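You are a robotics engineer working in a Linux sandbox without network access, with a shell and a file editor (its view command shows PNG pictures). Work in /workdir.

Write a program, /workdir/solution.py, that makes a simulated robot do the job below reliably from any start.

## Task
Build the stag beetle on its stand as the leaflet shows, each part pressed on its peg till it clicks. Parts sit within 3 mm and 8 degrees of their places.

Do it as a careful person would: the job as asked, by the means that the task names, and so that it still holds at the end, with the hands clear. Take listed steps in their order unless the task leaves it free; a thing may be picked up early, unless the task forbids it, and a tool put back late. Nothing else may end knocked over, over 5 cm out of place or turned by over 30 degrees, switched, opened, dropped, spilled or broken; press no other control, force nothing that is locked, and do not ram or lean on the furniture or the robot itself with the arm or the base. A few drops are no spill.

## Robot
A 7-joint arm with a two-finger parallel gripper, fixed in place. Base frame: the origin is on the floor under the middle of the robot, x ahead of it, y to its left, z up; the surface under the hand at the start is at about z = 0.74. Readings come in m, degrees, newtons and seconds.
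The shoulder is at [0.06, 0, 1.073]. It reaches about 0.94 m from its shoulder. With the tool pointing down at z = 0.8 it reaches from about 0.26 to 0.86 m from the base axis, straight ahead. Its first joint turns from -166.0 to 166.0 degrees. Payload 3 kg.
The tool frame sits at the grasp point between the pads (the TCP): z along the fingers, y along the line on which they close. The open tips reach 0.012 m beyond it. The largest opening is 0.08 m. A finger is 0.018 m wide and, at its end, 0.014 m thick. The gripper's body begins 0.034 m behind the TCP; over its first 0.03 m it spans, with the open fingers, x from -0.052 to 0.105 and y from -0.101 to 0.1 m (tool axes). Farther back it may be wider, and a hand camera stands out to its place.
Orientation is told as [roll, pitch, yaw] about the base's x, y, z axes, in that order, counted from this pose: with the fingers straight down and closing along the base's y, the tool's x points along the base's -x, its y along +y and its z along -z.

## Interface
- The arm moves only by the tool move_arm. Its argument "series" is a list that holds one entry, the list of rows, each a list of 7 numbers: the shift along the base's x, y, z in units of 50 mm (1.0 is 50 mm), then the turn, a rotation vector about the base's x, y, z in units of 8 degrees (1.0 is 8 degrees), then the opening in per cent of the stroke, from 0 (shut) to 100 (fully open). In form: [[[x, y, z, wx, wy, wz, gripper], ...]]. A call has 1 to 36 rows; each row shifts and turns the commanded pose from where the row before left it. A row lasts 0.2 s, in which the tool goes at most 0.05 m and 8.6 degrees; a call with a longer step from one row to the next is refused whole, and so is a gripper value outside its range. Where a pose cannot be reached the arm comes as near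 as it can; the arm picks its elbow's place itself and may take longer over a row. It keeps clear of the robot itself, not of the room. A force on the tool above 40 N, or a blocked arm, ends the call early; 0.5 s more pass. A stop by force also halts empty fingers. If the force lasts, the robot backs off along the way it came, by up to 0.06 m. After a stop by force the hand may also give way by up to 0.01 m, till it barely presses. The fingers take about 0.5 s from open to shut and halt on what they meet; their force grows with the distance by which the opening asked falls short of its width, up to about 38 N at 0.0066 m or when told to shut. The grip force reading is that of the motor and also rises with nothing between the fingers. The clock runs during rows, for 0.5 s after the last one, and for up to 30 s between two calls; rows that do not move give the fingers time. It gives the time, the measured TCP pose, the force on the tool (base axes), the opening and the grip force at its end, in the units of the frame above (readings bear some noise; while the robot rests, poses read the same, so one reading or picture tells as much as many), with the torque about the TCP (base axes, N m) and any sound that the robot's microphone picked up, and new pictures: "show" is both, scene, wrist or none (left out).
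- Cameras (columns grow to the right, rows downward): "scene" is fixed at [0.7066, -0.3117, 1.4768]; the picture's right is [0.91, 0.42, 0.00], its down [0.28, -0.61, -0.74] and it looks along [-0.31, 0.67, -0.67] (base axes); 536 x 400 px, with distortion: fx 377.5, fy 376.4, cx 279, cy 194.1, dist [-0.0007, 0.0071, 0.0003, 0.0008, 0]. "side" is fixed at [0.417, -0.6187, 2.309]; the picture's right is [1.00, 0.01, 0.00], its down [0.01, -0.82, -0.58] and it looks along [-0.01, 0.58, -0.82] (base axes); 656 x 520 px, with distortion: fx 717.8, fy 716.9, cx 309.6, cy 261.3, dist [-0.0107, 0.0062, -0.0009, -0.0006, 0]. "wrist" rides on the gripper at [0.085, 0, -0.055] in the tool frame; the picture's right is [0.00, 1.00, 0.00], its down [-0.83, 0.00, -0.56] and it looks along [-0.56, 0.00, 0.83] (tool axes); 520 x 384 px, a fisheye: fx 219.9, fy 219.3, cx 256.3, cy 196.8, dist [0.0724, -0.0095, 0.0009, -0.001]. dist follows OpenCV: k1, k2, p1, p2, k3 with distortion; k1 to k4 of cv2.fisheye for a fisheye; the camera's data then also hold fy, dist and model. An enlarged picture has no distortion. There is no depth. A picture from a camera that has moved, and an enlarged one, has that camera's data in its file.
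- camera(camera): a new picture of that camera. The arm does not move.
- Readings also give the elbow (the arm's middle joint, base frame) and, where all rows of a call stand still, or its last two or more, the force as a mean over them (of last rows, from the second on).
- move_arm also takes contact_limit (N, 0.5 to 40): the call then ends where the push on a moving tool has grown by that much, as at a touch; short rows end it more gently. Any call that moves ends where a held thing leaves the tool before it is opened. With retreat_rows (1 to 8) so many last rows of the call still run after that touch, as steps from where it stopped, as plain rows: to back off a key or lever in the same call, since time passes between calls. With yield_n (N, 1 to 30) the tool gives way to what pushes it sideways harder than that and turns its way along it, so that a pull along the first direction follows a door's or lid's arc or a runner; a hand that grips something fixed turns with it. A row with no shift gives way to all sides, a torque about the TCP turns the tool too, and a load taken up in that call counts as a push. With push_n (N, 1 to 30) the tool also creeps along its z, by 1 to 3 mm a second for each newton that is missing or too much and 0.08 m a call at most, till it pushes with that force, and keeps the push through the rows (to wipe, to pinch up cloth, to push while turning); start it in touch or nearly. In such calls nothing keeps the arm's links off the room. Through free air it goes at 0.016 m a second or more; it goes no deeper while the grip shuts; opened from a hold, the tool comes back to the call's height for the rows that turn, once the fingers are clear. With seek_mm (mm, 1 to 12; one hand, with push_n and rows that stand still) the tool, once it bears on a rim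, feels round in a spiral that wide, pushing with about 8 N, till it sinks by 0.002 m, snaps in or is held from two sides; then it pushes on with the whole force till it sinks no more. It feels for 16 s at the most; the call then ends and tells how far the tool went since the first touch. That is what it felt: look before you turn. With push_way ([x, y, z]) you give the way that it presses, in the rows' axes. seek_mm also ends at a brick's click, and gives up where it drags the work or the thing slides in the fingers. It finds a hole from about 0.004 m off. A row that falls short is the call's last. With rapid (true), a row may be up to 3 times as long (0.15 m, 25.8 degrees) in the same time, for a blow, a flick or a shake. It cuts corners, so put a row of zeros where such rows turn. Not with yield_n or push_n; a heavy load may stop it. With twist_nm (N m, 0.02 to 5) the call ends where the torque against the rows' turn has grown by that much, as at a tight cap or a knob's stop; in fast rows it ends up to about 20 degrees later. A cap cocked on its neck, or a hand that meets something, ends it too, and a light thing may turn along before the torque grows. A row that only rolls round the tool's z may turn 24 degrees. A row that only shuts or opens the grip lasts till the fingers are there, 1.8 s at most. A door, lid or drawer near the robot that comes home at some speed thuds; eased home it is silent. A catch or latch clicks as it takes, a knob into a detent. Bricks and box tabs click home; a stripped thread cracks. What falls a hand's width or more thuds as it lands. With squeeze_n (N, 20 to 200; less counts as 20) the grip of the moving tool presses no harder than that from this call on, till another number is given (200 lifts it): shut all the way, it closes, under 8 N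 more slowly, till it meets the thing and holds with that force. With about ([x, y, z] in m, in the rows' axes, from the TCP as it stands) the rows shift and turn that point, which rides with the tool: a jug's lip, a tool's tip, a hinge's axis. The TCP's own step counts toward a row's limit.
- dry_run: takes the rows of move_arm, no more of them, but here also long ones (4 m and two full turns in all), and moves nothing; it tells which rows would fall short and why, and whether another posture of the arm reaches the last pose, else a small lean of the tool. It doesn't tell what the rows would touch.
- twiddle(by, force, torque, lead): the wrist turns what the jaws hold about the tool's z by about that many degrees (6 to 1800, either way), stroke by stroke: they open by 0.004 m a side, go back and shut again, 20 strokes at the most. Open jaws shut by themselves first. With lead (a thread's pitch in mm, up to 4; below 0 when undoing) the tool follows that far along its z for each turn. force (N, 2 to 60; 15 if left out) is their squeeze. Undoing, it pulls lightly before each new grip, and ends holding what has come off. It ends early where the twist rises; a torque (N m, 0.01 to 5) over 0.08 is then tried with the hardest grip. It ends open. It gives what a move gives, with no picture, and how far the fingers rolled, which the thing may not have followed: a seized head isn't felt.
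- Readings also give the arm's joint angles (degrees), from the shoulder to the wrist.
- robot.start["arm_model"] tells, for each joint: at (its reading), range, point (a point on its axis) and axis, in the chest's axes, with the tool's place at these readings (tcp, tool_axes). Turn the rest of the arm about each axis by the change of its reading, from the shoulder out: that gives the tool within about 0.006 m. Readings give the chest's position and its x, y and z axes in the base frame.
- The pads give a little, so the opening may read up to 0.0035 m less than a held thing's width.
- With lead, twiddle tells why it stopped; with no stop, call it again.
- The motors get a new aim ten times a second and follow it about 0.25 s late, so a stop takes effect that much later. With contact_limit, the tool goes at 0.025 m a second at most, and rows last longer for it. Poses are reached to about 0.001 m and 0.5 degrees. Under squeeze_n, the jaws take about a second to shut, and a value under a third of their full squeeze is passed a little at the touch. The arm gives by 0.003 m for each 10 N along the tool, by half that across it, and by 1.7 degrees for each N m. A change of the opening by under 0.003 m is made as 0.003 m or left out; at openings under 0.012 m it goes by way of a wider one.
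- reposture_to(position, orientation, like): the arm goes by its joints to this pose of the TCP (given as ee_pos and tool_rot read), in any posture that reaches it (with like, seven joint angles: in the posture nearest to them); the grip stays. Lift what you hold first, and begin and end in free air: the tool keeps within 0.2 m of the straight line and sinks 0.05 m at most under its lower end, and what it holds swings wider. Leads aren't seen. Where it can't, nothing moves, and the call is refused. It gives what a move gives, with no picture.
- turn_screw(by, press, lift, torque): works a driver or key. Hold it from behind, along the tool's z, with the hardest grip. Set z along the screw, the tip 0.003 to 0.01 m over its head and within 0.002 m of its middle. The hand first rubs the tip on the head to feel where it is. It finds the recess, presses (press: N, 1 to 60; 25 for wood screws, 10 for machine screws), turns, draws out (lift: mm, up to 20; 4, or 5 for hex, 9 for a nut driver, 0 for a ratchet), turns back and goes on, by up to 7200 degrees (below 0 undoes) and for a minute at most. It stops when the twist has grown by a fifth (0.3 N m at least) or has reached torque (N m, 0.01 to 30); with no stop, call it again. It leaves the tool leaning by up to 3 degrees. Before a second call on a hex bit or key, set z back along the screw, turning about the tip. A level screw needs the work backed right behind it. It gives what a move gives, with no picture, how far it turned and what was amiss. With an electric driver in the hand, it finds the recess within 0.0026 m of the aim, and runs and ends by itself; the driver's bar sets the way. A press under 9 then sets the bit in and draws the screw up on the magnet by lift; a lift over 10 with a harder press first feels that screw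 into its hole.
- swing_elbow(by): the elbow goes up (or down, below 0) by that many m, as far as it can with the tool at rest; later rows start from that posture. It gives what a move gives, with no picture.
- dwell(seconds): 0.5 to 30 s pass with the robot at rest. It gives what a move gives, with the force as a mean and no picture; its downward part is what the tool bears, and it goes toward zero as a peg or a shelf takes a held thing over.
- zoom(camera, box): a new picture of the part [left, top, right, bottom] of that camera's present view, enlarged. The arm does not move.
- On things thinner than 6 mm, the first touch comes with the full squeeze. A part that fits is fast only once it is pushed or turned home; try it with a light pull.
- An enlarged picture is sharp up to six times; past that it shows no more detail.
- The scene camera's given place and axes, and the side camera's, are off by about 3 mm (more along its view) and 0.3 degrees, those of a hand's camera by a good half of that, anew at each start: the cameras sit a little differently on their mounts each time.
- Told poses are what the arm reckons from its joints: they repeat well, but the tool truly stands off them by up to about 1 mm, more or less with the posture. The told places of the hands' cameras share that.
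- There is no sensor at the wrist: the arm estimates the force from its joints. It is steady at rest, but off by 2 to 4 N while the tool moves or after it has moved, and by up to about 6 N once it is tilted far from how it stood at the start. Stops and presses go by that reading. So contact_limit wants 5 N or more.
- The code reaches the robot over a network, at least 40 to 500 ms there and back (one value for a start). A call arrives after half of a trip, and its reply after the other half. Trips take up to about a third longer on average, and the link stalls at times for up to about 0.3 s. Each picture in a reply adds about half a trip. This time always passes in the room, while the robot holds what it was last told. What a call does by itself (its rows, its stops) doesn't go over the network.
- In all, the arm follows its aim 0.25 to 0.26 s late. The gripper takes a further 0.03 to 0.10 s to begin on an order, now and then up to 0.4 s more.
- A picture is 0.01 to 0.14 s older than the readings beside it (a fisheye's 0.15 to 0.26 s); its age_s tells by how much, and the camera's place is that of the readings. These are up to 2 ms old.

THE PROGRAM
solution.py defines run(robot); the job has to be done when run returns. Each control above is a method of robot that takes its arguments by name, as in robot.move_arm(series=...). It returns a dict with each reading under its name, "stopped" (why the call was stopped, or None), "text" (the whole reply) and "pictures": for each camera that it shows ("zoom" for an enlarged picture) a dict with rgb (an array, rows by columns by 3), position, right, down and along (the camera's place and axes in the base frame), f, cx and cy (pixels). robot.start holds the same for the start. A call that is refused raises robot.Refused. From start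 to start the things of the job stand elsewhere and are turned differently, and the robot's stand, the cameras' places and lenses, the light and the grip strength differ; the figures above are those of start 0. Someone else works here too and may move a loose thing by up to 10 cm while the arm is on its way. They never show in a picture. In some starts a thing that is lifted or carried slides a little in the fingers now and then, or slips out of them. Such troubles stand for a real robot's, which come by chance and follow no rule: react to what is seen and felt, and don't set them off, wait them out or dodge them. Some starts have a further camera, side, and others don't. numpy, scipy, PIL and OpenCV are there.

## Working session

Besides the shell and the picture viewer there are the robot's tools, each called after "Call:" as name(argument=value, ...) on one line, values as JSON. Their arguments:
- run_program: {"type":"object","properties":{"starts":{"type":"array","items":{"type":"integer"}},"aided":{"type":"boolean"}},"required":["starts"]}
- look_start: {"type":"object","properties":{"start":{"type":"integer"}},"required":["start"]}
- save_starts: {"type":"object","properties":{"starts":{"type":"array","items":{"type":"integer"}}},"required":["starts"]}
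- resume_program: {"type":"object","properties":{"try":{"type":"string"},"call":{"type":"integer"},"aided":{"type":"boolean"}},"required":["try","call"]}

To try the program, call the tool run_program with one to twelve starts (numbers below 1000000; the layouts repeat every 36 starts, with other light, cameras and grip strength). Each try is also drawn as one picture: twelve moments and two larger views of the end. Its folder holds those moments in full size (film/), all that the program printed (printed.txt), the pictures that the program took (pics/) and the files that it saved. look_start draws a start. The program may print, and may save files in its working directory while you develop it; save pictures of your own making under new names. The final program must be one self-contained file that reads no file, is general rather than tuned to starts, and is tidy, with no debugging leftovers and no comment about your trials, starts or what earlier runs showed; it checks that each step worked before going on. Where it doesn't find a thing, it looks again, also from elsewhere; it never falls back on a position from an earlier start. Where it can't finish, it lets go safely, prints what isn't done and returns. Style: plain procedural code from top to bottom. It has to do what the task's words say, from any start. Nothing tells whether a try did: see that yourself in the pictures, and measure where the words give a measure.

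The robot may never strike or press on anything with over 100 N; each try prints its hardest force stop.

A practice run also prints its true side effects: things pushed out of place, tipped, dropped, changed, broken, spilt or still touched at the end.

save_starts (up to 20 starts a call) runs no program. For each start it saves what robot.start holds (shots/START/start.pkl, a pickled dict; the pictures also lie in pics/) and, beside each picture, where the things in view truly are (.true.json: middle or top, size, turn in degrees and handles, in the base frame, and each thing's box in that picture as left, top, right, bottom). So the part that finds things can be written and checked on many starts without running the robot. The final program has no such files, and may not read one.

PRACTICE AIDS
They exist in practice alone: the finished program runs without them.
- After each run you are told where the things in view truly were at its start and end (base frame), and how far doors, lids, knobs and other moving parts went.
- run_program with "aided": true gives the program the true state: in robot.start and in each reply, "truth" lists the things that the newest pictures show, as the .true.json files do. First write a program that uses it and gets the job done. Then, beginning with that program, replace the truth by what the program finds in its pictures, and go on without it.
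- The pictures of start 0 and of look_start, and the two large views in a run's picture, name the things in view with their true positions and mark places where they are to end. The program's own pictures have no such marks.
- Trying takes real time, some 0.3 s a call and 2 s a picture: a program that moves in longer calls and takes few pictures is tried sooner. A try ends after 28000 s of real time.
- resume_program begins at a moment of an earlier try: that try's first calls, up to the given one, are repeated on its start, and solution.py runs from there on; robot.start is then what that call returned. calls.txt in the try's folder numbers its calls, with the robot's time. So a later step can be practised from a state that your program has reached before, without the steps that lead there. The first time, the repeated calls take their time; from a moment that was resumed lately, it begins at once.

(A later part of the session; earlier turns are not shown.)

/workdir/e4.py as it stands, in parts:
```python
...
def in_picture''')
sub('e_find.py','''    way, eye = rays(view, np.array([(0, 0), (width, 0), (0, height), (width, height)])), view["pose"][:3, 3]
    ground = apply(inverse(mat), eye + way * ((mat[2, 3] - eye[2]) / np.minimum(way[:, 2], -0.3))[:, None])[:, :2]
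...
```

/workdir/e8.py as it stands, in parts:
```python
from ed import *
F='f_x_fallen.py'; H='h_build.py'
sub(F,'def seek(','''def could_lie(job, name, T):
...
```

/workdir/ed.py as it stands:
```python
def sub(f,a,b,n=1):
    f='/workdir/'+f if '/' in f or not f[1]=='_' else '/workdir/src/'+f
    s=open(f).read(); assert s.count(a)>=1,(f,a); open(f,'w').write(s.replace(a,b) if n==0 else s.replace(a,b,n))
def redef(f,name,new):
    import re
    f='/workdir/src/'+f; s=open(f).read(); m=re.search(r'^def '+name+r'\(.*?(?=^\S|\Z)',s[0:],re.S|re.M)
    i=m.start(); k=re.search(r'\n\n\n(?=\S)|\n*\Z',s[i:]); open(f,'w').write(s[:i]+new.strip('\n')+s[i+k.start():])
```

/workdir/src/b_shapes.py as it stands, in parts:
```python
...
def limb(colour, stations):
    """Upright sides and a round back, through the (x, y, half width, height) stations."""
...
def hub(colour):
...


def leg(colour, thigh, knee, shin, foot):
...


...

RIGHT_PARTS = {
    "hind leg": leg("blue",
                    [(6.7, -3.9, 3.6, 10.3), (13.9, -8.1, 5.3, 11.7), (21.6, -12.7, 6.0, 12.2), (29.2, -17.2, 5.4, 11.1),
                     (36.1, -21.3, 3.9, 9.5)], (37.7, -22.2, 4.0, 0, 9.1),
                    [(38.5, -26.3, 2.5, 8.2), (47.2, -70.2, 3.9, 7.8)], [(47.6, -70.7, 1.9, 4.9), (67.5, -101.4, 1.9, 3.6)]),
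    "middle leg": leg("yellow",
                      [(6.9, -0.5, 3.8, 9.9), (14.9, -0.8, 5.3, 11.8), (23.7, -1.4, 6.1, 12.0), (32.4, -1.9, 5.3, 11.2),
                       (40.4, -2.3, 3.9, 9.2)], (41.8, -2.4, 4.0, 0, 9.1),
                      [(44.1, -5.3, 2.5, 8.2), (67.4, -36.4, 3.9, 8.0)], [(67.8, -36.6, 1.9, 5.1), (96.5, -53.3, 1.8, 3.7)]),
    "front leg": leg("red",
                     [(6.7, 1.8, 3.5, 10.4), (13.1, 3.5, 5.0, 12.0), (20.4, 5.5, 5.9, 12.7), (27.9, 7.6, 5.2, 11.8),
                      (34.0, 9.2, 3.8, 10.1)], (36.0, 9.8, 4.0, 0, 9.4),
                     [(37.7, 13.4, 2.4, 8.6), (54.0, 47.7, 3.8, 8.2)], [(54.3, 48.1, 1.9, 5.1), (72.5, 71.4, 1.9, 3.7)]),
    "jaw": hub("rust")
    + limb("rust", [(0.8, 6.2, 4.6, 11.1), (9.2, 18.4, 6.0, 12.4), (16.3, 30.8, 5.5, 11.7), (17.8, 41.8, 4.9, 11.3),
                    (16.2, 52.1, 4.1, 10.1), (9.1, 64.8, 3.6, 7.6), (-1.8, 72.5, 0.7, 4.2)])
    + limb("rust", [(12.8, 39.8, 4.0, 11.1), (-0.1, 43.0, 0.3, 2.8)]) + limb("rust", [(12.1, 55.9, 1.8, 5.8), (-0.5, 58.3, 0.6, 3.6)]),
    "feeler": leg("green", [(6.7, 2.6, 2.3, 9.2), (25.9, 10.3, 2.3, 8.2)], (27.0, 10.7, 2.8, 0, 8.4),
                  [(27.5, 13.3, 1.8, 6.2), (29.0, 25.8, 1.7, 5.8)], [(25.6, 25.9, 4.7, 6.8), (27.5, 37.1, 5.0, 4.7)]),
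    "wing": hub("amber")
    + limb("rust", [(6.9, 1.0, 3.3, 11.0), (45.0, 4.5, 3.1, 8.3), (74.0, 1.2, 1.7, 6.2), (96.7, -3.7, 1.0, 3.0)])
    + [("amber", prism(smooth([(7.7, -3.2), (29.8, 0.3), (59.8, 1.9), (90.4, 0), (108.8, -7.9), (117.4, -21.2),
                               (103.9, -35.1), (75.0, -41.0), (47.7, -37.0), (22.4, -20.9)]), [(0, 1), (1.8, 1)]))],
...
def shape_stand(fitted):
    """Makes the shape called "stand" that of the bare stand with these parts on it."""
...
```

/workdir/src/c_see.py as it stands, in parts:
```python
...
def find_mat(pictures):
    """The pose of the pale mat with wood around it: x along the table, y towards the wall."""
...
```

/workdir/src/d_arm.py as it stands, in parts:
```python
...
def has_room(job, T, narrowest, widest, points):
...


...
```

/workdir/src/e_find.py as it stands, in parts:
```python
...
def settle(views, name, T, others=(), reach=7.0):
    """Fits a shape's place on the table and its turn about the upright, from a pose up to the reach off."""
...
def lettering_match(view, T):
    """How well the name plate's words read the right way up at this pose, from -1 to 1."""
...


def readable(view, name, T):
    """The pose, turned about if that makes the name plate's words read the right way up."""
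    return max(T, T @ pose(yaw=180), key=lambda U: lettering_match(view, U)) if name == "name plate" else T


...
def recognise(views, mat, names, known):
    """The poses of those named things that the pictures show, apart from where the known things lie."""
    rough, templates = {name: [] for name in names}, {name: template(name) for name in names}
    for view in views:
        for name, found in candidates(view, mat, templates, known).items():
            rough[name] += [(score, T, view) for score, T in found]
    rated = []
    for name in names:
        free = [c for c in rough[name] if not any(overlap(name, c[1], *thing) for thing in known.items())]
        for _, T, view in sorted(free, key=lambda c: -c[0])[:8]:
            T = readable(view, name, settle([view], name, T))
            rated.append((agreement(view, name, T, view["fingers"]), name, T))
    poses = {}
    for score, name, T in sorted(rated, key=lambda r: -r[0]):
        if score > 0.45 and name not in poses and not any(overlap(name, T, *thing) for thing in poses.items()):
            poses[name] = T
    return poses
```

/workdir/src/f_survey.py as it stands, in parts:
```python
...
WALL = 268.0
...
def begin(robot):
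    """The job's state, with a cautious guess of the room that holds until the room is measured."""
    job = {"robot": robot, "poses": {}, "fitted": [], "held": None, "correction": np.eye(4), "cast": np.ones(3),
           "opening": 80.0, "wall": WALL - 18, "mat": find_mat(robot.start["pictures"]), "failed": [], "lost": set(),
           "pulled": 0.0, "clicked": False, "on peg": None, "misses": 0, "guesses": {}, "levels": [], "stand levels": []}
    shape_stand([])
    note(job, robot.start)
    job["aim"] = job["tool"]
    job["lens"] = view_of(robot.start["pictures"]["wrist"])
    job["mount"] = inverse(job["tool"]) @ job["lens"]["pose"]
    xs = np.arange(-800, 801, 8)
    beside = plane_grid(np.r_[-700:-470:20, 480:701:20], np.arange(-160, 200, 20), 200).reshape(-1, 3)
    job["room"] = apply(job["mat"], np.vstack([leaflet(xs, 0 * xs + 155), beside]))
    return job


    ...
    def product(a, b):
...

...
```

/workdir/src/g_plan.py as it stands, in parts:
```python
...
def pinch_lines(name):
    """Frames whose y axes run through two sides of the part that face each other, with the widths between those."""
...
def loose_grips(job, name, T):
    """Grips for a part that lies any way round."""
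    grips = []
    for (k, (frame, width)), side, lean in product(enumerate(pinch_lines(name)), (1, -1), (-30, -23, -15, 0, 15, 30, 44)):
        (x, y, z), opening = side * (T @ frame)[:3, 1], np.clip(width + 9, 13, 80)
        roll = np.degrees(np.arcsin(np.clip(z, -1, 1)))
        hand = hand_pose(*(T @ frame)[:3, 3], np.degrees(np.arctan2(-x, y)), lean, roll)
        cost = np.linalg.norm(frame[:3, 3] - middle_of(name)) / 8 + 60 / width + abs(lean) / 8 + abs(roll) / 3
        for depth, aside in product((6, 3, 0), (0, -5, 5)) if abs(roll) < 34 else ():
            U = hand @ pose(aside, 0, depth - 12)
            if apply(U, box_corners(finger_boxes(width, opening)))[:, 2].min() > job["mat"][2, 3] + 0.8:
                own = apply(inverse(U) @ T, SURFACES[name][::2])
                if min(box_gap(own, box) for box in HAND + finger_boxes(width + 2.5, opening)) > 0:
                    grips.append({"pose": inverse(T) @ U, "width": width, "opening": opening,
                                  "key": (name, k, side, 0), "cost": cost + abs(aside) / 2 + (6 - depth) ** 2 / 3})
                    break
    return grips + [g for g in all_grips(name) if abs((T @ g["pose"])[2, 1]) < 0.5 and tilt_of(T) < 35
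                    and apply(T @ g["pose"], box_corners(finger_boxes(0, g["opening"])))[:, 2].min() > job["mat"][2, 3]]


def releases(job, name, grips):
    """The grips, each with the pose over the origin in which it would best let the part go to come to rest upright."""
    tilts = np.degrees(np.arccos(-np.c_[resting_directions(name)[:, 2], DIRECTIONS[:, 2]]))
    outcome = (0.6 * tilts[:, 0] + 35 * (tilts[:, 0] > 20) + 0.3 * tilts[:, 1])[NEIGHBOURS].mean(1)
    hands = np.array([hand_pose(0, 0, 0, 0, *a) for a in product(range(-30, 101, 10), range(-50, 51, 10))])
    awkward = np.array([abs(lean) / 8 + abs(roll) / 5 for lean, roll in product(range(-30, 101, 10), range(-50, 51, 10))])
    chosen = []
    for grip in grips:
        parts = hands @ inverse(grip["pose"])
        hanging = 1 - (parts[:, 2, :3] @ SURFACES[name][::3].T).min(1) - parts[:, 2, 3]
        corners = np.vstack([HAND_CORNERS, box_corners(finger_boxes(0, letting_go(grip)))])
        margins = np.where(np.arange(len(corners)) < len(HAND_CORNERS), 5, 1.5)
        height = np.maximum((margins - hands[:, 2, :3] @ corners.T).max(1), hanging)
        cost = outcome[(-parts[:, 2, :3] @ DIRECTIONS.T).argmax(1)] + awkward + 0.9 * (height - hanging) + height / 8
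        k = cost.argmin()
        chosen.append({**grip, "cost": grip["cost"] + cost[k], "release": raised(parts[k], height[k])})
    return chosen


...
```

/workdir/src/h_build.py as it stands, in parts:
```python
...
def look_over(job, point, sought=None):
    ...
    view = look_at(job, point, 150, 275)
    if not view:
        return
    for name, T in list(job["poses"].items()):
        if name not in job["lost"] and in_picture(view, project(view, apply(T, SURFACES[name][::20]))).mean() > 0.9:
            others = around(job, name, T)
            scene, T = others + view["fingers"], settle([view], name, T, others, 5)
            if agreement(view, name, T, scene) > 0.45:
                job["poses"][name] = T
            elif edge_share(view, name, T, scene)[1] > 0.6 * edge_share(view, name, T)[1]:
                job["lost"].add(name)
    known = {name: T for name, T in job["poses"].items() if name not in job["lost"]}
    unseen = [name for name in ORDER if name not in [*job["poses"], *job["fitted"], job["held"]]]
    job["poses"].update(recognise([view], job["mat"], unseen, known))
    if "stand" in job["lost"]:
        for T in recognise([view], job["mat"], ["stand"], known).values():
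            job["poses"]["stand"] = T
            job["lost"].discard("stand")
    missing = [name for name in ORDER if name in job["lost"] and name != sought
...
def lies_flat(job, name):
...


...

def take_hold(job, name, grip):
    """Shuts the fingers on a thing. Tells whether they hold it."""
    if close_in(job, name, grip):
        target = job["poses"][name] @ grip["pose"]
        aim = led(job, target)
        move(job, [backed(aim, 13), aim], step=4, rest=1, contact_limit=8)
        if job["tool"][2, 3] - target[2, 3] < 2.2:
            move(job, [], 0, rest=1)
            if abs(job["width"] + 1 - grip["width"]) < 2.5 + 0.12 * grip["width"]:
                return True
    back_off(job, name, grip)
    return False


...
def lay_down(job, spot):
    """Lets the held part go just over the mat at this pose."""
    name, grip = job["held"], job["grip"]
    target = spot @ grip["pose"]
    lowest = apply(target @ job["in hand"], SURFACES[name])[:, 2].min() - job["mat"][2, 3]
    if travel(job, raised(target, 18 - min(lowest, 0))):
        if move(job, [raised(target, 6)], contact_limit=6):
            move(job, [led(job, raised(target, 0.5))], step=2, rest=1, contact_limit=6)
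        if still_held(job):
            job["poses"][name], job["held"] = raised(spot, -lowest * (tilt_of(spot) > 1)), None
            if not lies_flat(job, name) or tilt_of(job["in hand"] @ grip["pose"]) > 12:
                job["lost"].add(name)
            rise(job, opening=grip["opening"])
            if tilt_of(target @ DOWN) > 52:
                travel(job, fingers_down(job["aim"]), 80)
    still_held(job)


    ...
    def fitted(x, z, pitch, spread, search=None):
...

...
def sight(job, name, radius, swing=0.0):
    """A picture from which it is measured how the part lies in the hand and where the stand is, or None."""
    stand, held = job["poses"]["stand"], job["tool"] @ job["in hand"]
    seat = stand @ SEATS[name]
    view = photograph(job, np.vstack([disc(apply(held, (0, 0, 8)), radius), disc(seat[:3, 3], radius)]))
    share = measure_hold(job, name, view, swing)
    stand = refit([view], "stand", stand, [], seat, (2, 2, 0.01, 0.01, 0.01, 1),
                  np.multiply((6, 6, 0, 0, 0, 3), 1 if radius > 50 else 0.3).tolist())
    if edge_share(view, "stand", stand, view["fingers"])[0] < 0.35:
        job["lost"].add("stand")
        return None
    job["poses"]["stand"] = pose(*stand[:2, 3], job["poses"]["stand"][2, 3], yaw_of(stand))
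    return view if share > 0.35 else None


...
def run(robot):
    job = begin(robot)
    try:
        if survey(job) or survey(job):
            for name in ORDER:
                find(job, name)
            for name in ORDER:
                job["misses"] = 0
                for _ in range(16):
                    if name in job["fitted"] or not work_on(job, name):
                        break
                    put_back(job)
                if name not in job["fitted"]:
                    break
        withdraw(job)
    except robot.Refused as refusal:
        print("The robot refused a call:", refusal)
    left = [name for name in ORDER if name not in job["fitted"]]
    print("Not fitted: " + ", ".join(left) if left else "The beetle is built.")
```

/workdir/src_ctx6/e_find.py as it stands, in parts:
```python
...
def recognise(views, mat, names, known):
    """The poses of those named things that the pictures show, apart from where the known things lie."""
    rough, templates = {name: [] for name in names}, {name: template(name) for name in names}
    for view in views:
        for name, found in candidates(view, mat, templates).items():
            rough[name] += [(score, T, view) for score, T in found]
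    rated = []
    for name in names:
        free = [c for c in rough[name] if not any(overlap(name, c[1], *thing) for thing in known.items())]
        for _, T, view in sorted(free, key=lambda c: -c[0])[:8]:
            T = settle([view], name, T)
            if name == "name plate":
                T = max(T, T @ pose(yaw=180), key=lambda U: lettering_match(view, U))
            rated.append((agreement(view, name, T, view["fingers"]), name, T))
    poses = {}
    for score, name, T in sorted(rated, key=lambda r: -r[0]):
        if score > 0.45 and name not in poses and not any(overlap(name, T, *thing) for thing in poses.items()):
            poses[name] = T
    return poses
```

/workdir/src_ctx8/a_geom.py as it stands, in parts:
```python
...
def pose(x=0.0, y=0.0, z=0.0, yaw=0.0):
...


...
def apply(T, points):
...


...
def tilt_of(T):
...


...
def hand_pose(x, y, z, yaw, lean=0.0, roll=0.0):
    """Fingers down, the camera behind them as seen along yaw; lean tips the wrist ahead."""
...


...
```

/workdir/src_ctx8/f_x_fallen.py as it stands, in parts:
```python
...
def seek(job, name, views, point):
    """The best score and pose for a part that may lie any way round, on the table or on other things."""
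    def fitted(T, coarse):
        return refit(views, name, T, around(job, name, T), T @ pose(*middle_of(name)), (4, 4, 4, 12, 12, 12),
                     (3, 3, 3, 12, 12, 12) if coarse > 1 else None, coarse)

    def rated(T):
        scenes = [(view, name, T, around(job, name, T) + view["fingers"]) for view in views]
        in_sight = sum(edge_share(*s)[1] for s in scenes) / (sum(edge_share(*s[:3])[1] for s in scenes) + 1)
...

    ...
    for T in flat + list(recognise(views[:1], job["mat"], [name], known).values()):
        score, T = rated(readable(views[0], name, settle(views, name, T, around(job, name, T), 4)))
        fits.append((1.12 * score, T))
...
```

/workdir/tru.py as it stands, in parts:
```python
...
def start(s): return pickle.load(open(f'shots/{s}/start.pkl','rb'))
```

View /workdir/v/a.png

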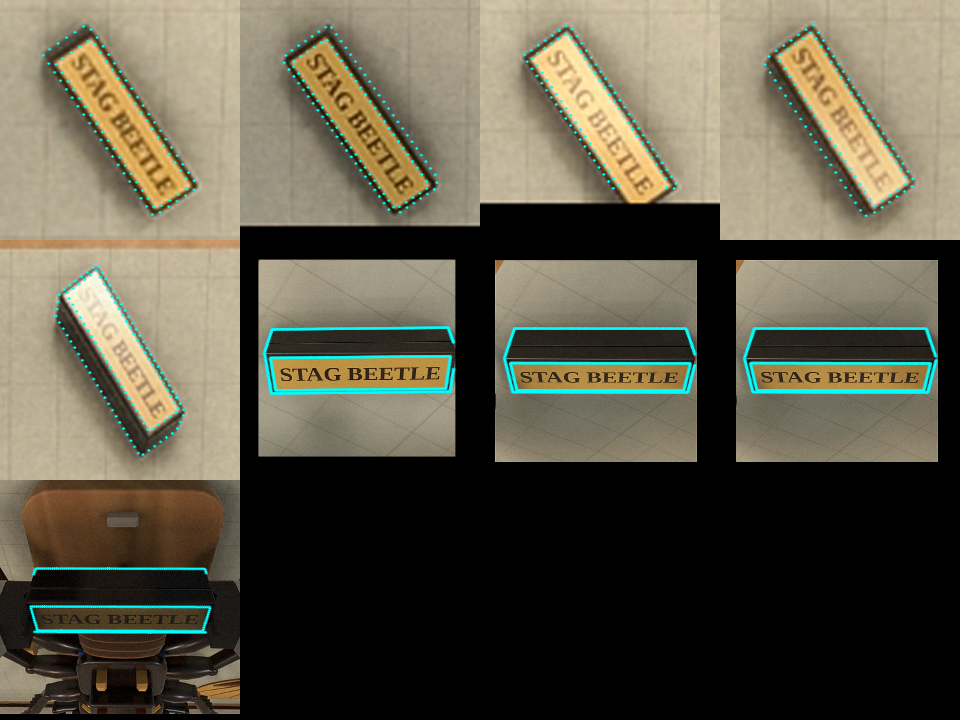

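```bash
cd /workdir && python3 - <<'EOF'
from ed import *
redef('e_find.py','readable','''
def readable(views, name, T):
    """The pose, turned about if that makes the name plate's words read the right way up."""
    if name != "name plate" or tilt_of(T) > 20:
        return T
    return max(T, T @ pose(yaw=180), key=lambda U: max(lettering_match(view, U) for view in views))
''')
sub('e_find.py','T = readable(view, name, settle([view], name, T))','T = settle([view], name, T)')
sub('e_find.py','''            poses[name] = T
    return poses''','''            poses[name] = readable(views, name, T)
    return poses''')
sub('f_x_fallen.py','readable(views[0], name,','readable(views, name,')
sub('h_build.py','''        job["poses"][name] = T
        if not has_room(job, T @ grip["pose"], grip["width"], grip["opening"], points):
''','''        job["poses"][name] = readable(views, name, T)
        if job["poses"][name] is not T or not has_room(job, T @ grip["pose"], grip["width"], grip["opening"], points):
''')
EOF
python3 tr.py runs/041_start79 392 418 | cut -c1-190; python3 tr.py runs/041_start77 | grep "^name plate" | cut -c1000-1800; grep -A3 "^== name plate" runs/041_start77/trace.txt | grep -c "==" 
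```

```text
#393  take_hold<pick_up r6 c8 t846 p[367.7,498.2,770.2] F[1,0,1] w48.0
#394  take_hold<pick_up r1 t846 p[367.7,498.2,770.3] F[1,0,1] w39.4
#395  pick_up<work_on r2 t847 p[367.6,497.8,781.5] F[2,-0,-1] w39.4 [thorax (374,509,771,143,0)]
#396  travel<lower_onto_peg r36 t856 p[504.9,120.5,840.6] F[1,1,1] w28.9 q[22,11,-7,145,2,23,13] [thorax (495,122,817,-91,1)]
#397  travel<lower_onto_peg r5 t858 p[504.9,120.7,852.1] F[-1,2,-1] w28.9 q[22,9,-7,145,1,25,14] [thorax (495,122,829,-91,1)]
    hold 0.45
    sight True rel[0.6,-1.7,45.4][0.2,-0.3,-0.1] grip[0.5,-0.8,0.5][-0.1,-0,0.4]
#399  lower_onto_peg<set_in_place r4 c8 t861 p[507,122,829.9] F[3,-0,1] w28.9 CONTACT2 [thorax (497,124,806,-91,2)]
  LOWER FAILED
#400  rise<put_back r1 t862 p[506.4,121.3,855.1] F[-0,1,-1] w28.9 [thorax (496,123,832,-91,2)]
#401  travel<lay_down r36 t870 p[369,498.6,782.2] F[-0,1,1] w29.3 q[20,42,36,115,-42,36,-147] [thorax (375,508,760,142,2)]
#402  travel<lay_down r3 t872 p[368.7,498.4,788.2] F[0,1,0] w29.3 q[20,41,37,115,-42,37,-148] [thorax (375,508,766,143,2)]
#403  lay_down<put_back r1 c6 t873 p[369.6,498.4,782.1] F[0,-2,2] w29.3 CONTACT1 [thorax (376,508,760,143,2)]
#404  rise<lay_down r1 t874 p[368.6,499.2,782] F[0,-2,1] w48.0 [thorax (376,508,759,143,0)]
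#405  rise<lay_down r2 t875 p[369,498.5,832.4] F[-0,1,1] w48.0
== thorax real918s lost[] call405
  take_hold: thorax (0, 13, 90.0) lean0 cost3 at[-372, -122, 19]
#406  travel<close_in r6 t877 p[367,498.7,824.8] F[0,0,2] w48.0 q[17,37,41,117,-38,39,-150]
#408  close_in<take_hold r4 c8 t880 p[369.3,496.9,786.8] F[0,0,-0] w48.0
#410  take_hold<pick_up r6 c8 t882 p[369.7,496.8,769.6] F[1,0,1] w48.0
#411  take_hold<pick_up r1 t883 p[369.8,496.7,769.6] F[1,0,1] w39.0
#412  pick_up<work_on r2 t884 p[369.8,496.5,781.8] F[-0,-0,-0] w39.0 [thorax (376,507,771,143,0)]
#413  travel<lower_onto_peg r36 t888 p[409.5,389.5,782.2] F[1,1,-0] w5.1 q[19,30,25,130,-31,24,-96] STOP stopped in row 11: the held thing left the tool; the commanded pose is [thorax (418,4
  TRAVEL FAILED
  LOWER FAILED
#414  rise<put_back r1 t888 p[409.2,389.3,807.2] F[1,1,-1] w5.1 [thorax (418,401,785,74,1)]
#415  travel<lay_down r14 t892 p[369.8,497.3,787.8] F[1,0,-1] w5.1 q[19,42,38,115,-43,37,-146] [thorax (364,511,766,141,1)]
#416  lay_down<put_back r1 c6 t893 p[369.4,497.1,781.5] F[0,-0,1] w5.1 CONTACT1 [thorax (363,510,760,142,0)]
#417  rise<lay_down r1 t894 p[369.4,497.1,781.5] F[0,-0,1] w47.2 [thorax (350,521,759,139,0)]
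#418  rise<lay_down r2 t896 p[369.7,497.2,831.4] F[-0,0,1] w47.2
== thorax real936s lost[] call418
  take_hold: thorax (0, 13, 90.0) lean0 cost3 at[-370, -120, 19]

9
```

```bash
cd /workdir && python3 - <<'EOF'
from ed import *
sub('h_build.py','''def take_hold(job, name, grip):''','''def width_fits(job, grip):
    return abs(job["width"] + 1 - grip["width"]) < 2.5 + 0.12 * grip["width"]


def take_hold(job, name, grip):''')
sub('h_build.py','''            if abs(job["width"] + 1 - grip["width"]) < 2.5 + 0.12 * grip["width"]:
''','''            if width_fits(job, grip):
''')
sub('h_build.py','return view if share > 0.35 else None','return view if share > 0.35 and width_fits(job, job["grip"]) else None')
sub('h_build.py','''            if not lies_flat(job, name) or tilt_of(job["in hand"] @ grip["pose"]) > 12:
''','''            if not (lies_flat(job, name) and width_fits(job, grip)) or tilt_of(job["in hand"] @ grip["pose"]) > 12:
''')
sub('h_build.py','for _ in range(16):','for _ in range(24):')
EOF
awk 'length>120{print FILENAME":"FNR": "$0}' src/*_*.py
```

```text
src/b_shapes.py:79:                     [(6.7, -3.9, 3.6, 10.3), (13.9, -8.1, 5.3, 11.7), (21.6, -12.7, 6.0, 12.2), (29.2, -17.2, 5.4, 11.1),
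src/b_shapes.py:81:                     [(38.5, -26.3, 2.5, 8.2), (47.2, -70.2, 3.9, 7.8)], [(47.6, -70.7, 1.9, 4.9), (67.5, -101.4, 1.9, 3.6)]),
src/b_shapes.py:85:                       [(44.1, -5.3, 2.5, 8.2), (67.4, -36.4, 3.9, 8.0)], [(67.8, -36.6, 1.9, 5.1), (96.5, -53.3, 1.8, 3.7)]),
src/b_shapes.py:89:                      [(37.7, 13.4, 2.4, 8.6), (54.0, 47.7, 3.8, 8.2)], [(54.3, 48.1, 1.9, 5.1), (72.5, 71.4, 1.9, 3.7)]),
src/b_shapes.py:93:     + limb("rust", [(12.8, 39.8, 4.0, 11.1), (-0.1, 43.0, 0.3, 2.8)]) + limb("rust", [(12.1, 55.9, 1.8, 5.8), (-0.5, 58.3, 0.6, 3.6)]),
src/f_survey.py:20:            "pulled": 0.0, "clicked": False, "on peg": None, "misses": 0, "guesses": {}, "levels": [], "stand levels": []}
src/g_plan.py:113:     for (k, (frame, width)), side, lean in product(enumerate(pinch_lines(name)), (1, -1), (-30, -23, -15, 0, 15, 30, 44)):
src/g_plan.py:135:     awkward = np.array([abs(lean) / 8 + abs(roll) / 5 for lean, roll in product(range(-30, 101, 10), range(-50, 51, 10))])
src/h_build.py:79:     places = apply(job["mat"], [*product(range(-425, 426, 170), (-80, 80), [0]), *product((-470, -300, 300, 470), [190], [0])])
src/h_build.py:330:         fits += [fitted(x, z, pitch, (4, 1, z + 0.02, 1, 10, 2)) for x, z, pitch in product((-4, 0, 4), (0, 3), (-8, 0, 8))]
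```

```bash
cd /workdir && python3 - <<'EOF'
from ed import *
s=open('src/b_shapes.py').read(); a=s.index('RIGHT_PARTS = {'); b=s.index('    "feeler": leg("green"')
s=s[:a]+'''RIGHT_PARTS = {
    "hind leg": leg("blue",
                    [(6.7, -3.9, 3.6, 10.3), (13.9, -8.1, 5.3, 11.7), (21.6, -12.7, 6.0, 12.2),
                     (29.2, -17.2, 5.4, 11.1), (36.1, -21.3, 3.9, 9.5)], (37.7, -22.2, 4.0, 0, 9.1),
                    [(38.5, -26.3, 2.5, 8.2), (47.2, -70.2, 3.9, 7.8)],
                    [(47.6, -70.7, 1.9, 4.9), (67.5, -101.4, 1.9, 3.6)]),
    "middle leg": leg("yellow",
                      [(6.9, -0.5, 3.8, 9.9), (14.9, -0.8, 5.3, 11.8), (23.7, -1.4, 6.1, 12.0),
                       (32.4, -1.9, 5.3, 11.2), (40.4, -2.3, 3.9, 9.2)], (41.8, -2.4, 4.0, 0, 9.1),
                      [(44.1, -5.3, 2.5, 8.2), (67.4, -36.4, 3.9, 8.0)],
                      [(67.8, -36.6, 1.9, 5.1), (96.5, -53.3, 1.8, 3.7)]),
    "front leg": leg("red",
                     [(6.7, 1.8, 3.5, 10.4), (13.1, 3.5, 5.0, 12.0), (20.4, 5.5, 5.9, 12.7),
                      (27.9, 7.6, 5.2, 11.8), (34.0, 9.2, 3.8, 10.1)], (36.0, 9.8, 4.0, 0, 9.4),
                     [(37.7, 13.4, 2.4, 8.6), (54.0, 47.7, 3.8, 8.2)],
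                     [(54.3, 48.1, 1.9, 5.1), (72.5, 71.4, 1.9, 3.7)]),
    "jaw": hub("rust")
    + limb("rust", [(0.8, 6.2, 4.6, 11.1), (9.2, 18.4, 6.0, 12.4), (16.3, 30.8, 5.5, 11.7), (17.8, 41.8, 4.9, 11.3),
                    (16.2, 52.1, 4.1, 10.1), (9.1, 64.8, 3.6, 7.6), (-1.8, 72.5, 0.7, 4.2)])
    + limb("rust", [(12.8, 39.8, 4.0, 11.1), (-0.1, 43.0, 0.3, 2.8)])
    + limb("rust", [(12.1, 55.9, 1.8, 5.8), (-0.5, 58.3, 0.6, 3.6)]),
'''+s[b:]
open('src/b_shapes.py','w').write(s)
s=open('src/f_survey.py').read(); a=s.index('    job = {"robot": robot'); b=s.index('    shape_stand([])')
s=s[:a]+'''    job = {"robot": robot, "mat": find_mat(robot.start["pictures"]), "wall": WALL - 18, "levels": [],
           "correction": np.eye(4), "cast": np.ones(3), "opening": 80.0,
           "poses": {}, "lost": set(), "guesses": {}, "stand levels": [], "pulled": 0.0,
           "fitted": [], "held": None, "on peg": None, "clicked": False, "misses": 0, "failed": []}
'''+s[b:]
open('src/f_survey.py','w').write(s)
sub('g_plan.py','''    grips = []
    for (k, (frame, width)), side, lean in product(enumerate(pinch_lines(name)), (1, -1), (-30, -23, -15, 0, 15, 30, 44)):''','''    grips, leans = [], (-30, -23, -15, 0, 15, 30, 44)
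    for (k, (frame, width)), side, lean in product(enumerate(pinch_lines(name)), (1, -1), leans):''')
sub('g_plan.py','''    hands = np.array([hand_pose(0, 0, 0, 0, *a) for a in product(range(-30, 101, 10), range(-50, 51, 10))])
    awkward = np.array([abs(lean) / 8 + abs(roll) / 5 for lean, roll in product(range(-30, 101, 10), range(-50, 51, 10))])
''','''    angles = list(product(range(-30, 101, 10), range(-50, 51, 10)))
    hands = np.array([hand_pose(0, 0, 0, 0, lean, roll) for lean, roll in angles])
    awkward = np.array([abs(lean) / 8 + abs(roll) / 5 for lean, roll in angles])
''')
sub('h_build.py','''    places = apply(job["mat"], [*product(range(-425, 426, 170), (-80, 80), [0]), *product((-470, -300, 300, 470), [190], [0])])
''','''    places = apply(job["mat"], [*product(range(-425, 426, 170), (-80, 80), [0]),
                                *product((-470, -300, 300, 470), [190], [0])])
''')
sub('h_build.py','''        fits += [fitted(x, z, pitch, (4, 1, z + 0.02, 1, 10, 2)) for x, z, pitch in product((-4, 0, 4), (0, 3), (-8, 0, 8))]
''','''        fits += [fitted(x, z, pitch, (4, 1, z + 0.02, 1, 10, 2))
                 for x, z, pitch in product((-4, 0, 4), (0, 3), (-8, 0, 8))]
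''')
EOF
awk 'length>120{print FILENAME":"FNR": "$0}' src/*_*.py; ./build.sh dev
```

```text
(no output)
```

Call:
run_program(starts=[80,81,82,83,84,86], aided=true)

```text
start 80: the program ran to its end; ended at 1310 s after 582 calls; force stops 0; side effects: none; picture: runs/042_start80/film.png
truly, at the start (base frame, m): beetle stand middle [0.523, 0.175, 0.762], turned -90.0 degrees; beetle abdomen middle [0.553, -0.222, 0.751], turned 26.0 degrees; beetle thorax middle [0.459, 0.537, 0.759], turned 167.0 degrees; neck shield middle [0.645, -0.181, 0.754], turned -83.0 degrees; beetle head middle [0.443, 0.627, 0.752], turned 25.0 degrees; name plate middle [0.456, -0.208, 0.747], turned 125.0 degrees; left front leg middle [0.557, 0.312, 0.746], turned -82.0 degrees; left middle leg middle [0.487, 0.424, 0.746], turned -92.0 degrees; left hind leg middle [0.439, 0.319, 0.746], turned -120.0 degrees; left jaw middle [0.59, 0.552, 0.746], turned 101.0 degrees; left feeler middle [0.572, 0.45, 0.746], turned -86.0 degrees; left wing middle [0.667, 0.317, 0.745], turned 97.0 degrees; left wing case middle [0.7, 0.457, 0.748], turned -12.0 degrees; right front leg middle [0.567, 0.041, 0.746], turned -91.0 degrees; right middle leg middle [0.396, -0.092, 0.746], turned 133.0 degrees; right hind leg middle [0.441, 0.05, 0.746], turned 101.0 degrees
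truly, at the end (base frame, m): beetle stand middle [0.521, 0.175, 0.762], turned -90.0 degrees; beetle abdomen middle [0.472, 0.175, 0.787], turned -92.0 degrees; beetle thorax middle [0.529, 0.175, 0.796], turned -90.0 degrees; neck shield middle [0.57, 0.175, 0.79], turned -89.0 degrees; beetle head middle [0.605, 0.175, 0.788], turned -89.0 degrees; name plate middle [0.425, 0.174, 0.766], turned -90.0 degrees; left front leg middle [0.603, 0.228, 0.782], turned -90.0 degrees; left middle leg middle [0.516, 0.239, 0.782], turned -90.0 degrees; left hind leg middle [0.468, 0.225, 0.782], turned -89.0 degrees; left jaw middle [0.647, 0.195, 0.782], turned -90.0 degrees; left feeler middle [0.617, 0.215, 0.782], turned -90.0 degrees; left wing middle [0.499, 0.242, 0.8], turned -90.0 degrees; left wing case middle [0.55, 0.236, 0.814], turned -90.0 degrees; right front leg middle [0.604, 0.122, 0.782], turned -89.0 degrees; right middle leg middle [0.517, 0.11, 0.782], turned -90.0 degrees; right hind leg middle [0.469, 0.124, 0.782], turned -90.0 degrees
The beetle is built.

start 81: the program ran to its end; ended at 1465 s after 614 calls; force stops 0; side effects: none; picture: runs/042_start81/film.png
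truly, at the start (base frame, m): beetle stand middle [0.586, 0.167, 0.762], turned -95.0 degrees; beetle abdomen middle [0.629, -0.103, 0.751], turned 103.0 degrees; beetle thorax middle [0.529, 0.541, 0.759], turned -38.0 degrees; neck shield middle [0.51, -0.251, 0.754], turned -168.0 degrees; beetle head middle [0.617, 0.571, 0.752], turned -98.0 degrees; name plate middle [0.536, -0.179, 0.747], turned -103.0 degrees; left front leg middle [0.618, 0.311, 0.746], turned -80.0 degrees; left middle leg middle [0.504, 0.392, 0.746], turned -97.0 degrees; left hind leg middle [0.49, 0.325, 0.746], turned -120.0 degrees; left jaw middle [0.622, 0.404, 0.746], turned -99.0 degrees; left feeler middle [0.68, 0.488, 0.746], turned -86.0 degrees; left wing middle [0.71, 0.316, 0.745], turned -88.0 degrees; left wing case middle [0.719, 0.587, 0.748], turned -52.0 degrees; right front leg middle [0.614, 0.001, 0.746], turned -86.0 degrees; right middle leg middle [0.495, -0.037, 0.746], turned -95.0 degrees; right hind leg middle [0.493, 0.023, 0.746], turned -54.0 degrees
truly, at the end (base frame, m): beetle stand middle [0.584, 0.168, 0.762], turned -96.0 degrees; beetle abdomen middle [0.536, 0.173, 0.787], turned -95.0 degrees; beetle thorax middle [0.592, 0.167, 0.796], turned -95.0 degrees; neck shield middle [0.633, 0.163, 0.79], turned -95.0 degrees; beetle head middle [0.668, 0.159, 0.788], turned -97.0 degrees; name plate middle [0.488, 0.178, 0.766], turned -96.0 degrees; left front leg middle [0.671, 0.213, 0.782], turned -96.0 degrees; left middle leg middle [0.586, 0.233, 0.782], turned -96.0 degrees; left hind leg middle [0.537, 0.224, 0.782], turned -96.0 degrees; left jaw middle [0.711, 0.175, 0.782], turned -96.0 degrees; left feeler middle [0.684, 0.199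, 0.782], turned -96.0 degrees; left wing middle [0.569, 0.237, 0.8], turned -95.0 degrees; left wing case middle [0.62, 0.226, 0.814], turned -97.0 degrees; right front leg middle [0.66, 0.107, 0.782], turned -96.0 degrees; right middle leg middle [0.573, 0.104, 0.782], turned -97.0 degrees; right hind leg middle [0.527, 0.122, 0.782], turned -95.0 degrees
The beetle is built.

start 82: the program ran to its end; ended at 1174 s after 583 calls; force stops 0; side effects: none; picture: runs/042_start82/film.png
truly, at the start (base frame, m): beetle stand middle [0.386, 0.41, 0.762], turned -51.0 degrees; beetle abdomen middle [0.664, 0.159, 0.751], turned -111.0 degrees; beetle thorax middle [0.055, 0.653, 0.759], turned -32.0 degrees; neck shield middle [0.808, 0.254, 0.754], turned 14.0 degrees; beetle head middle [0.174, 0.774, 0.752], turned -67.0 degrees; name plate middle [0.635, 0.084, 0.747], turned -54.0 degrees; left front leg middle [0.338, 0.563, 0.746], turned -33.0 degrees; left middle leg middle [0.187, 0.594, 0.746], turned -44.0 degrees; left hind leg middle [0.222, 0.47, 0.746], turned -75.0 degrees; left jaw middle [0.093, 0.56, 0.746], turned 45.0 degrees; left feeler middle [0.225, 0.682, 0.746], turned -38.0 degrees; left wing middle [0.363, 0.673, 0.745], turned -47.0 degrees; left wing case middle [0.235, 0.84, 0.748], turned -62.0 degrees; right front leg middle [0.514, 0.352, 0.746], turned -42.0 degrees; right middle leg middle [0.578, 0.252, 0.746], turned -52.0 degrees; right hind leg middle [0.441, 0.26, 0.746], turned -9.0 degrees
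truly, at the end (base frame, m): beetle stand middle [0.388, 0.411, 0.762], turned -51.0 degrees; beetle abdomen middle [0.35, 0.38, 0.787], turned -51.0 degrees; beetle thorax middle [0.394, 0.416, 0.796], turned -51.0 degrees; neck shield middle [0.426, 0.442, 0.79], turned -51.0 degrees; beetle head middle [0.453, 0.464, 0.788], turned -50.0 degrees; name plate middle [0.313, 0.35, 0.766], turned -51.0 degrees; left front leg middle [0.418, 0.504, 0.782], turned -51.0 degrees; left middle leg middle [0.343, 0.458, 0.782], turned -51.0 degrees; left hind leg middle [0.315, 0.417, 0.782], turned -51.0 degrees; left jaw middle [0.473, 0.506, 0.782], turned -51.0 degrees; left feeler middle [0.437, 0.503, 0.782], turned -51.0 degrees; left wing middle [0.329, 0.45, 0.8], turned -51.0 degrees; left wing case middle [0.372, 0.476, 0.814], turned -51.0 degrees; right front leg middle [0.485, 0.421, 0.782], turned -51.0 degrees; right middle leg middle [0.425, 0.358, 0.782], turned -52.0 degrees; right hind leg middle [0.38, 0.338, 0.782], turned -51.0 degrees
The beetle is built.

start 83: the program ran to its end; ended at 1749 s after 717 calls; force stops 0; side effects: none; picture: runs/042_start83/film.png
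truly, at the start (base frame, m): beetle stand middle [0.401, 0.433, 0.762], turned -49.0 degrees; beetle abdomen middle [0.66, 0.154, 0.751], turned -33.0 degrees; beetle thorax middle [0.046, 0.643, 0.759], turned -29.0 degrees; neck shield middle [0.727, 0.269, 0.754], turned 43.0 degrees; beetle head middle [0.327, 0.792, 0.752], turned 148.0 degrees; name plate middle [0.516, 0.158, 0.747], turned -79.0 degrees; left front leg middle [0.326, 0.544, 0.746], turned -32.0 degrees; left middle leg middle [0.171, 0.566, 0.746], turned -63.0 degrees; left hind leg middle [0.223, 0.47, 0.746], turned -75.0 degrees; left jaw middle [0.258, 0.621, 0.746], turned -48.0 degrees; left feeler middle [0.259, 0.71, 0.746], turned -50.0 degrees; left wing middle [0.382, 0.631, 0.745], turned -57.0 degrees; left wing case middle [0.131, 0.727, 0.748], turned -80.0 degrees; right front leg middle [0.509, 0.355, 0.746], turned -47.0 degrees; right middle leg middle [0.831, 0.274, 0.746], turned 35.0 degrees; right hind leg middle [0.439, 0.274, 0.746], turned -138.0 degrees
truly, at the end (base frame, m): beetle stand middle [0.407, 0.433, 0.762], turned -49.0 degrees; beetle abdomen middle [0.37, 0.401, 0.787], turned -48.0 degrees; beetle thorax middle [0.413, 0.438, 0.796], turned -49.0 degrees; neck shield middle [0.727, 0.269, 0.754], turned 43.0 degrees; beetle head middle [0.258, 0.757, 0.752], turned 118.0 degrees; name plate middle [0.516, 0.158, 0.747], turned -79.0 degrees; left front leg middle [0.434, 0.527, 0.782], turned -49.0 degrees; left middle leg middle [0.361, 0.479, 0.782], turned -49.0 degrees; left hind leg middle [0.334, 0.437, 0.782], turned -49.0 degrees; left jaw middle [0.489, 0.53, 0.782], turned -49.0 degrees; left feeler middle [0.453, 0.527, 0.782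], turned -49.0 degrees; left wing middle [0.349, 0.571, 0.745], turned -56.0 degrees; left wing case middle [0.131, 0.727, 0.748], turned -80.0 degrees; right front leg middle [0.503, 0.447, 0.782], turned -49.0 degrees; right middle leg middle [0.445, 0.381, 0.782], turned -50.0 degrees; right hind leg middle [0.4, 0.36, 0.782], turned -50.0 degrees
Not fitted: head, neck shield, name plate, left wing, right wing, left wing case, right wing case

start 84: the program ran to its end; ended at 1468 s after 619 calls; force stops 0; side effects: none; picture: runs/042_start84/film.png
truly, at the start (base frame, m): beetle stand middle [0.453, 0.066, 0.762], turned -85.0 degrees; beetle abdomen middle [0.498, -0.336, 0.751], turned -140.0 degrees; beetle thorax middle [0.411, 0.51, 0.759], turned 170.0 degrees; neck shield middle [0.344, -0.216, 0.754], turned -69.0 degrees; beetle head middle [0.531, 0.486, 0.752], turned -33.0 degrees; name plate middle [0.424, -0.368, 0.747], turned 80.0 degrees; left front leg middle [0.523, 0.215, 0.746], turned -75.0 degrees; left middle leg middle [0.439, 0.362, 0.746], turned -92.0 degrees; left hind leg middle [0.388, 0.249, 0.746], turned -119.0 degrees; left jaw middle [0.35, 0.407, 0.746], turned 164.0 degrees; left feeler middle [0.522, 0.318, 0.746], turned -86.0 degrees; left wing middle [0.624, 0.245, 0.745], turned -102.0 degrees; left wing case middle [0.628, 0.396, 0.748], turned 168.0 degrees; right front leg middle [0.511, -0.059, 0.746], turned -92.0 degrees; right middle leg middle [0.441, -0.209, 0.746], turned -77.0 degrees; right hind leg middle [0.395, -0.078, 0.746], turned -54.0 degrees
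truly, at the end (base frame, m): beetle stand middle [0.446, 0.052, 0.762], turned -93.0 degrees; beetle abdomen middle [0.498, -0.336, 0.751], turned -140.0 degrees; beetle thorax middle [0.411, 0.51, 0.759], turned 170.0 degrees; neck shield middle [0.344, -0.216, 0.754], turned -69.0 degrees; beetle head middle [0.531, 0.486, 0.752], turned -33.0 degrees; name plate middle [0.424, -0.368, 0.747], turned 80.0 degrees; left front leg middle [0.531, 0.1, 0.782], turned -93.0 degrees; left middle leg middle [0.445, 0.117, 0.782], turned -93.0 degrees; left hind leg middle [0.397, 0.106, 0.782], turned -93.0 degrees; left jaw middle [0.573, 0.065, 0.782], turned -93.0 degrees; left feeler middle [0.544, 0.087, 0.782], turned -93.0 degrees; left wing middle [0.576, 0.294, 0.745], turned -102.0 degrees; left wing case middle [0.628, 0.396, 0.748], turned 168.0 degrees; right front leg middle [0.525, -0.006, 0.782], turned -93.0 degrees; right middle leg middle [0.438, -0.012, 0.782], turned -94.0 degrees; right hind leg middle [0.391, 0.004, 0.782], turned -94.0 degrees
Not fitted: right feeler, thorax, abdomen, head, neck shield, name plate, left wing, right wing, left wing case, right wing case

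start 86: the program ran to its end; ended at 1242 s after 588 calls; force stops 0; side effects: none; picture: runs/042_start86/film.png
truly, at the start (base frame, m): beetle stand middle [0.316, 0.416, 0.762], turned -43.0 degrees; beetle abdomen middle [0.496, 0.074, 0.751], turned -28.0 degrees; beetle thorax middle [-0.027, 0.581, 0.759], turned 132.0 degrees; neck shield middle [0.649, 0.335, 0.754], turned 142.0 degrees; beetle head middle [0.033, 0.681, 0.752], turned -110.0 degrees; name plate middle [0.552, 0.029, 0.747], turned 13.0 degrees; left front leg middle [0.225, 0.497, 0.746], turned -38.0 degrees; left middle leg middle [0.093, 0.49, 0.746], turned -47.0 degrees; left hind leg middle [0.117, 0.435, 0.746], turned -75.0 degrees; left jaw middle [0.157, 0.575, 0.746], turned -46.0 degrees; left feeler middle [0.102, 0.612, 0.746], turned -39.0 degrees; left wing middle [0.272, 0.59, 0.745], turned -43.0 degrees; left wing case middle [0.183, 0.711, 0.748], turned -71.0 degrees; right front leg middle [0.393, 0.316, 0.746], turned -47.0 degrees; right middle leg middle [0.444, 0.149, 0.746], turned 47.0 degrees; right hind leg middle [0.334, 0.208, 0.746], turned 82.0 degrees
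truly, at the end (base frame, m): beetle stand middle [0.258, 0.338, 0.762], turned -44.0 degrees; beetle abdomen middle [0.224, 0.303, 0.787], turned -45.0 degrees; beetle thorax middle [0.263, 0.343, 0.796], turned -44.0 degrees; neck shield middle [0.292, 0.373, 0.79], turned -44.0 degrees; beetle head middle [0.317, 0.398, 0.788], turned -45.0 degrees; name plate middle [0.191, 0.268, 0.766], turned -44.0 degrees; left front leg middle [0.277, 0.433, 0.782], turned -44.0 degrees; left middle leg middle [0.209, 0.38, 0.782], turned -44.0 degrees; left hind leg middle [0.185, 0.336, 0.782], turned -44.0 degrees; left jaw middle [0.332, 0.442, 0.782], turned -44.0 degrees; left feeler middle [0.296, 0.435, 0.782], turned -44.0 degrees; left wing middle [0.195, 0.369, 0.8], turned -44.0 degrees; left wing case middle [0.235, 0.401, 0.814], turned -44.0 degrees; right front leg middle [0.353, 0.359, 0.782], turned -44.0 degrees; right middle leg middle [0.301, 0.289, 0.782], turned -45.0 degrees; right hind leg middle [0.258, 0.265, 0.782], turned -45.0 degrees
The beetle is built.
```

```bash
cd /workdir; for s in 83 84; do echo "--- $s"; python3 tr.py runs/042_start$s | cut -c1-900 | tail -5; done; echo; python3 tr.py runs/042_start86 | cut -c1-400; grep -o "\[beetle stand[^]]*\]" runs/042_start86/trace.txt | tr '\n' ' '
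```

```text
--- 83
right hind leg #56: take(h0 l0) #65:OUTOFREACH TRAVEL FAILED seek right hind leg 0.86 at[488.0,235.0,745.0] tilt0 truth(489,234,746,-142,0) look HOLD FAILED |69 take(h0 l0) #77:OUTOFREACH TRAVEL FAILED LOWER FAILED |84 take(h0 l0) rel[-0.0,-0.2,3.2] | snap21
left middle leg #112: take(left front leg h164 l8) relocate left front leg True |124 drag(left wing h-1 l0) relocate left wing True |132 take(h180 l0) rel[-0.2,0.3,5.4] | snap20
right front leg #221: take(h65 l0) relocate right front leg True |233 take(h0 l8) rel[0.1,0.3,2.8] | snap23
head #419: drag(h-1 l46) relocate head True |427 take(h0 l-8) TRAVEL FAILED seek head 0.68 at[257.0,758.0,755.0] tilt166 truth(258,757,752,118,0) look HOLD FAILED |439 take(h0 l149) TRAVEL FAILED seek head 0.64 at[257.0,757.0,755.0] tilt166 truth(258,757,752,118,0) look HOLD FAILED |451 take(h0 l159) TRAVEL FAILED seek head 0.68 at[257.0,757.0,757.0] tilt162 truth(258,757,752,118,0) look HOLD FAILED |463 take(h0 l160) TRAVEL FAILED seek head 0.62 at[257.0,758.0,755.0] tilt167 truth(258,757,752,118,0) look HOLD FAILED |475 take(h0 l147) TRAVEL FAILED seek head 0.67 at[257.0,757.0,757.0] tilt159 truth(258,757,752,118,0) look HOLD FAILED |487 take(h0 l151) TRAVEL FAILED seek head 0.66 at[257.0,757.0,756.0] tilt164 truth(258,757,752,118,0) look HOLD FAILED |501 take(h0 l149) TRAVEL FAILED seek head 0.63 at[257.0,758.0,756.0] tilt164 truth(258,757,752,118,0) look HOLD FAILED |513 take(h0 l152
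end real1892s
--- 84
survey True [] table 739.96 corr [-1.0, -1.4, 1.7] [-0.04, 0.23, -0.2]
left front leg #132: drag(right jaw h-1 l0) relocate right jaw True |140 drag(left wing h-1 l0) relocate left wing True |148 take(h180 l8) rel[0.6,-0.2,3.2] | snap26
right front leg #174: take(right jaw h90 l-16) relocate right jaw True |186 drag(right wing h-1 l0) relocate right wing True |194 take(h65 l0) relocate right front leg True |206 take(h0 l0) rel[0.5,0.2,2.6] | snap20
right feeler #311: take(h0 l-8) rel[0.4,-0.2,3.3] | NOT SEEN ON PEG |340 NOT SEEN ON PEG |342 lost['right feeler'] TRAVEL FAILED seek right feeler 0.61 at[546.0,22.0,777.0] tilt89 truthNone look drag(h-1 l-0) #359:contact@drag TRAVEL FAILED TRAVEL FAILED seek right feeler 0.69 at[546.0,22.0,776.0] tilt91 truthNone look |366 drag(h-1 l13) TRAVEL FAILED seek right feeler 0.53 at[546.0,21.0,776.0] tilt87 truthNone look |382 drag(h-1 l10) #396:OUTOFREACH TRAVEL FAILED seek right feeler 0.67 at[548.0,20.0,776.0] tilt91 truthNone look |400 drag(h-1 l24) TRAVEL FAILED seek right feeler 0.62 at[548.0,22.0,776.0] tilt86 truthNone look |416 drag(h-1 l4) TRAVEL FAILED seek right feeler 0.45 at[546.0,27.0,776.0] tilt93 truthNone look |432 drag(h-1 l9) seek right feeler 0.64 at[546.0,12.0,775.0] tilt104 truthNone look |449 drag(h-1 l63) TRAVEL FAILED seek right feeler 0.62 at[538.0,-3.0,757.0] tilt89
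end real1563s

survey True [] table 740.44 corr [0.1, -0.3, -1.1] [-0.08, -0.02, 0.07]
left hind leg #30: take(stand h90 l0) look HOLD FAILED take(h180 l0) rel[0.2,-0.3,3.6] | snap21
right hind leg #61: take(h0 l8) #69: the held thing left the tool; th@travel TRAVEL FAILED LOWER FAILED |69 lost['right hind leg'] seek right hind leg 0.96 at[338.0,203.0,746.0] tilt0 truth(337,202,746,72,0) look take(h0 l8) rel[-0.8,-0.1,3.3] | snap19
left front leg #155: drag(left wing h-1 l0) relocate left wing True |163 take(left wing h175 l0) relocate left wing True |175 take(h180 l8) rel[-0.5,-0.2,2.5] | snap23
right jaw #261: take(h90 l0) #269: the held thing left the tool; th@travel TRAVEL FAILED LOWER FAILED |269 lost['right jaw'] TRAVEL FAILED seek right jaw 0.81 at[526.0,196.0,746.0] tilt0 truthNone look take(h90 l0) rel[-0.0,1.0,3.9] | snap18
right wing #499: take(h5 l0) TRAVEL FAILED seek right wing 0.70 at[487.0,320.0,746.0] tilt0 truthNone look HOLD FAILED |511 take(h5 l0) rel[-0.6,-0.3,4.0] #528:contact@set_in_place |530 snap19
end real1380s
[beetle stand (259,340,762,-45,0)] [beetle stand (259,338,762,-45,0)] 
```

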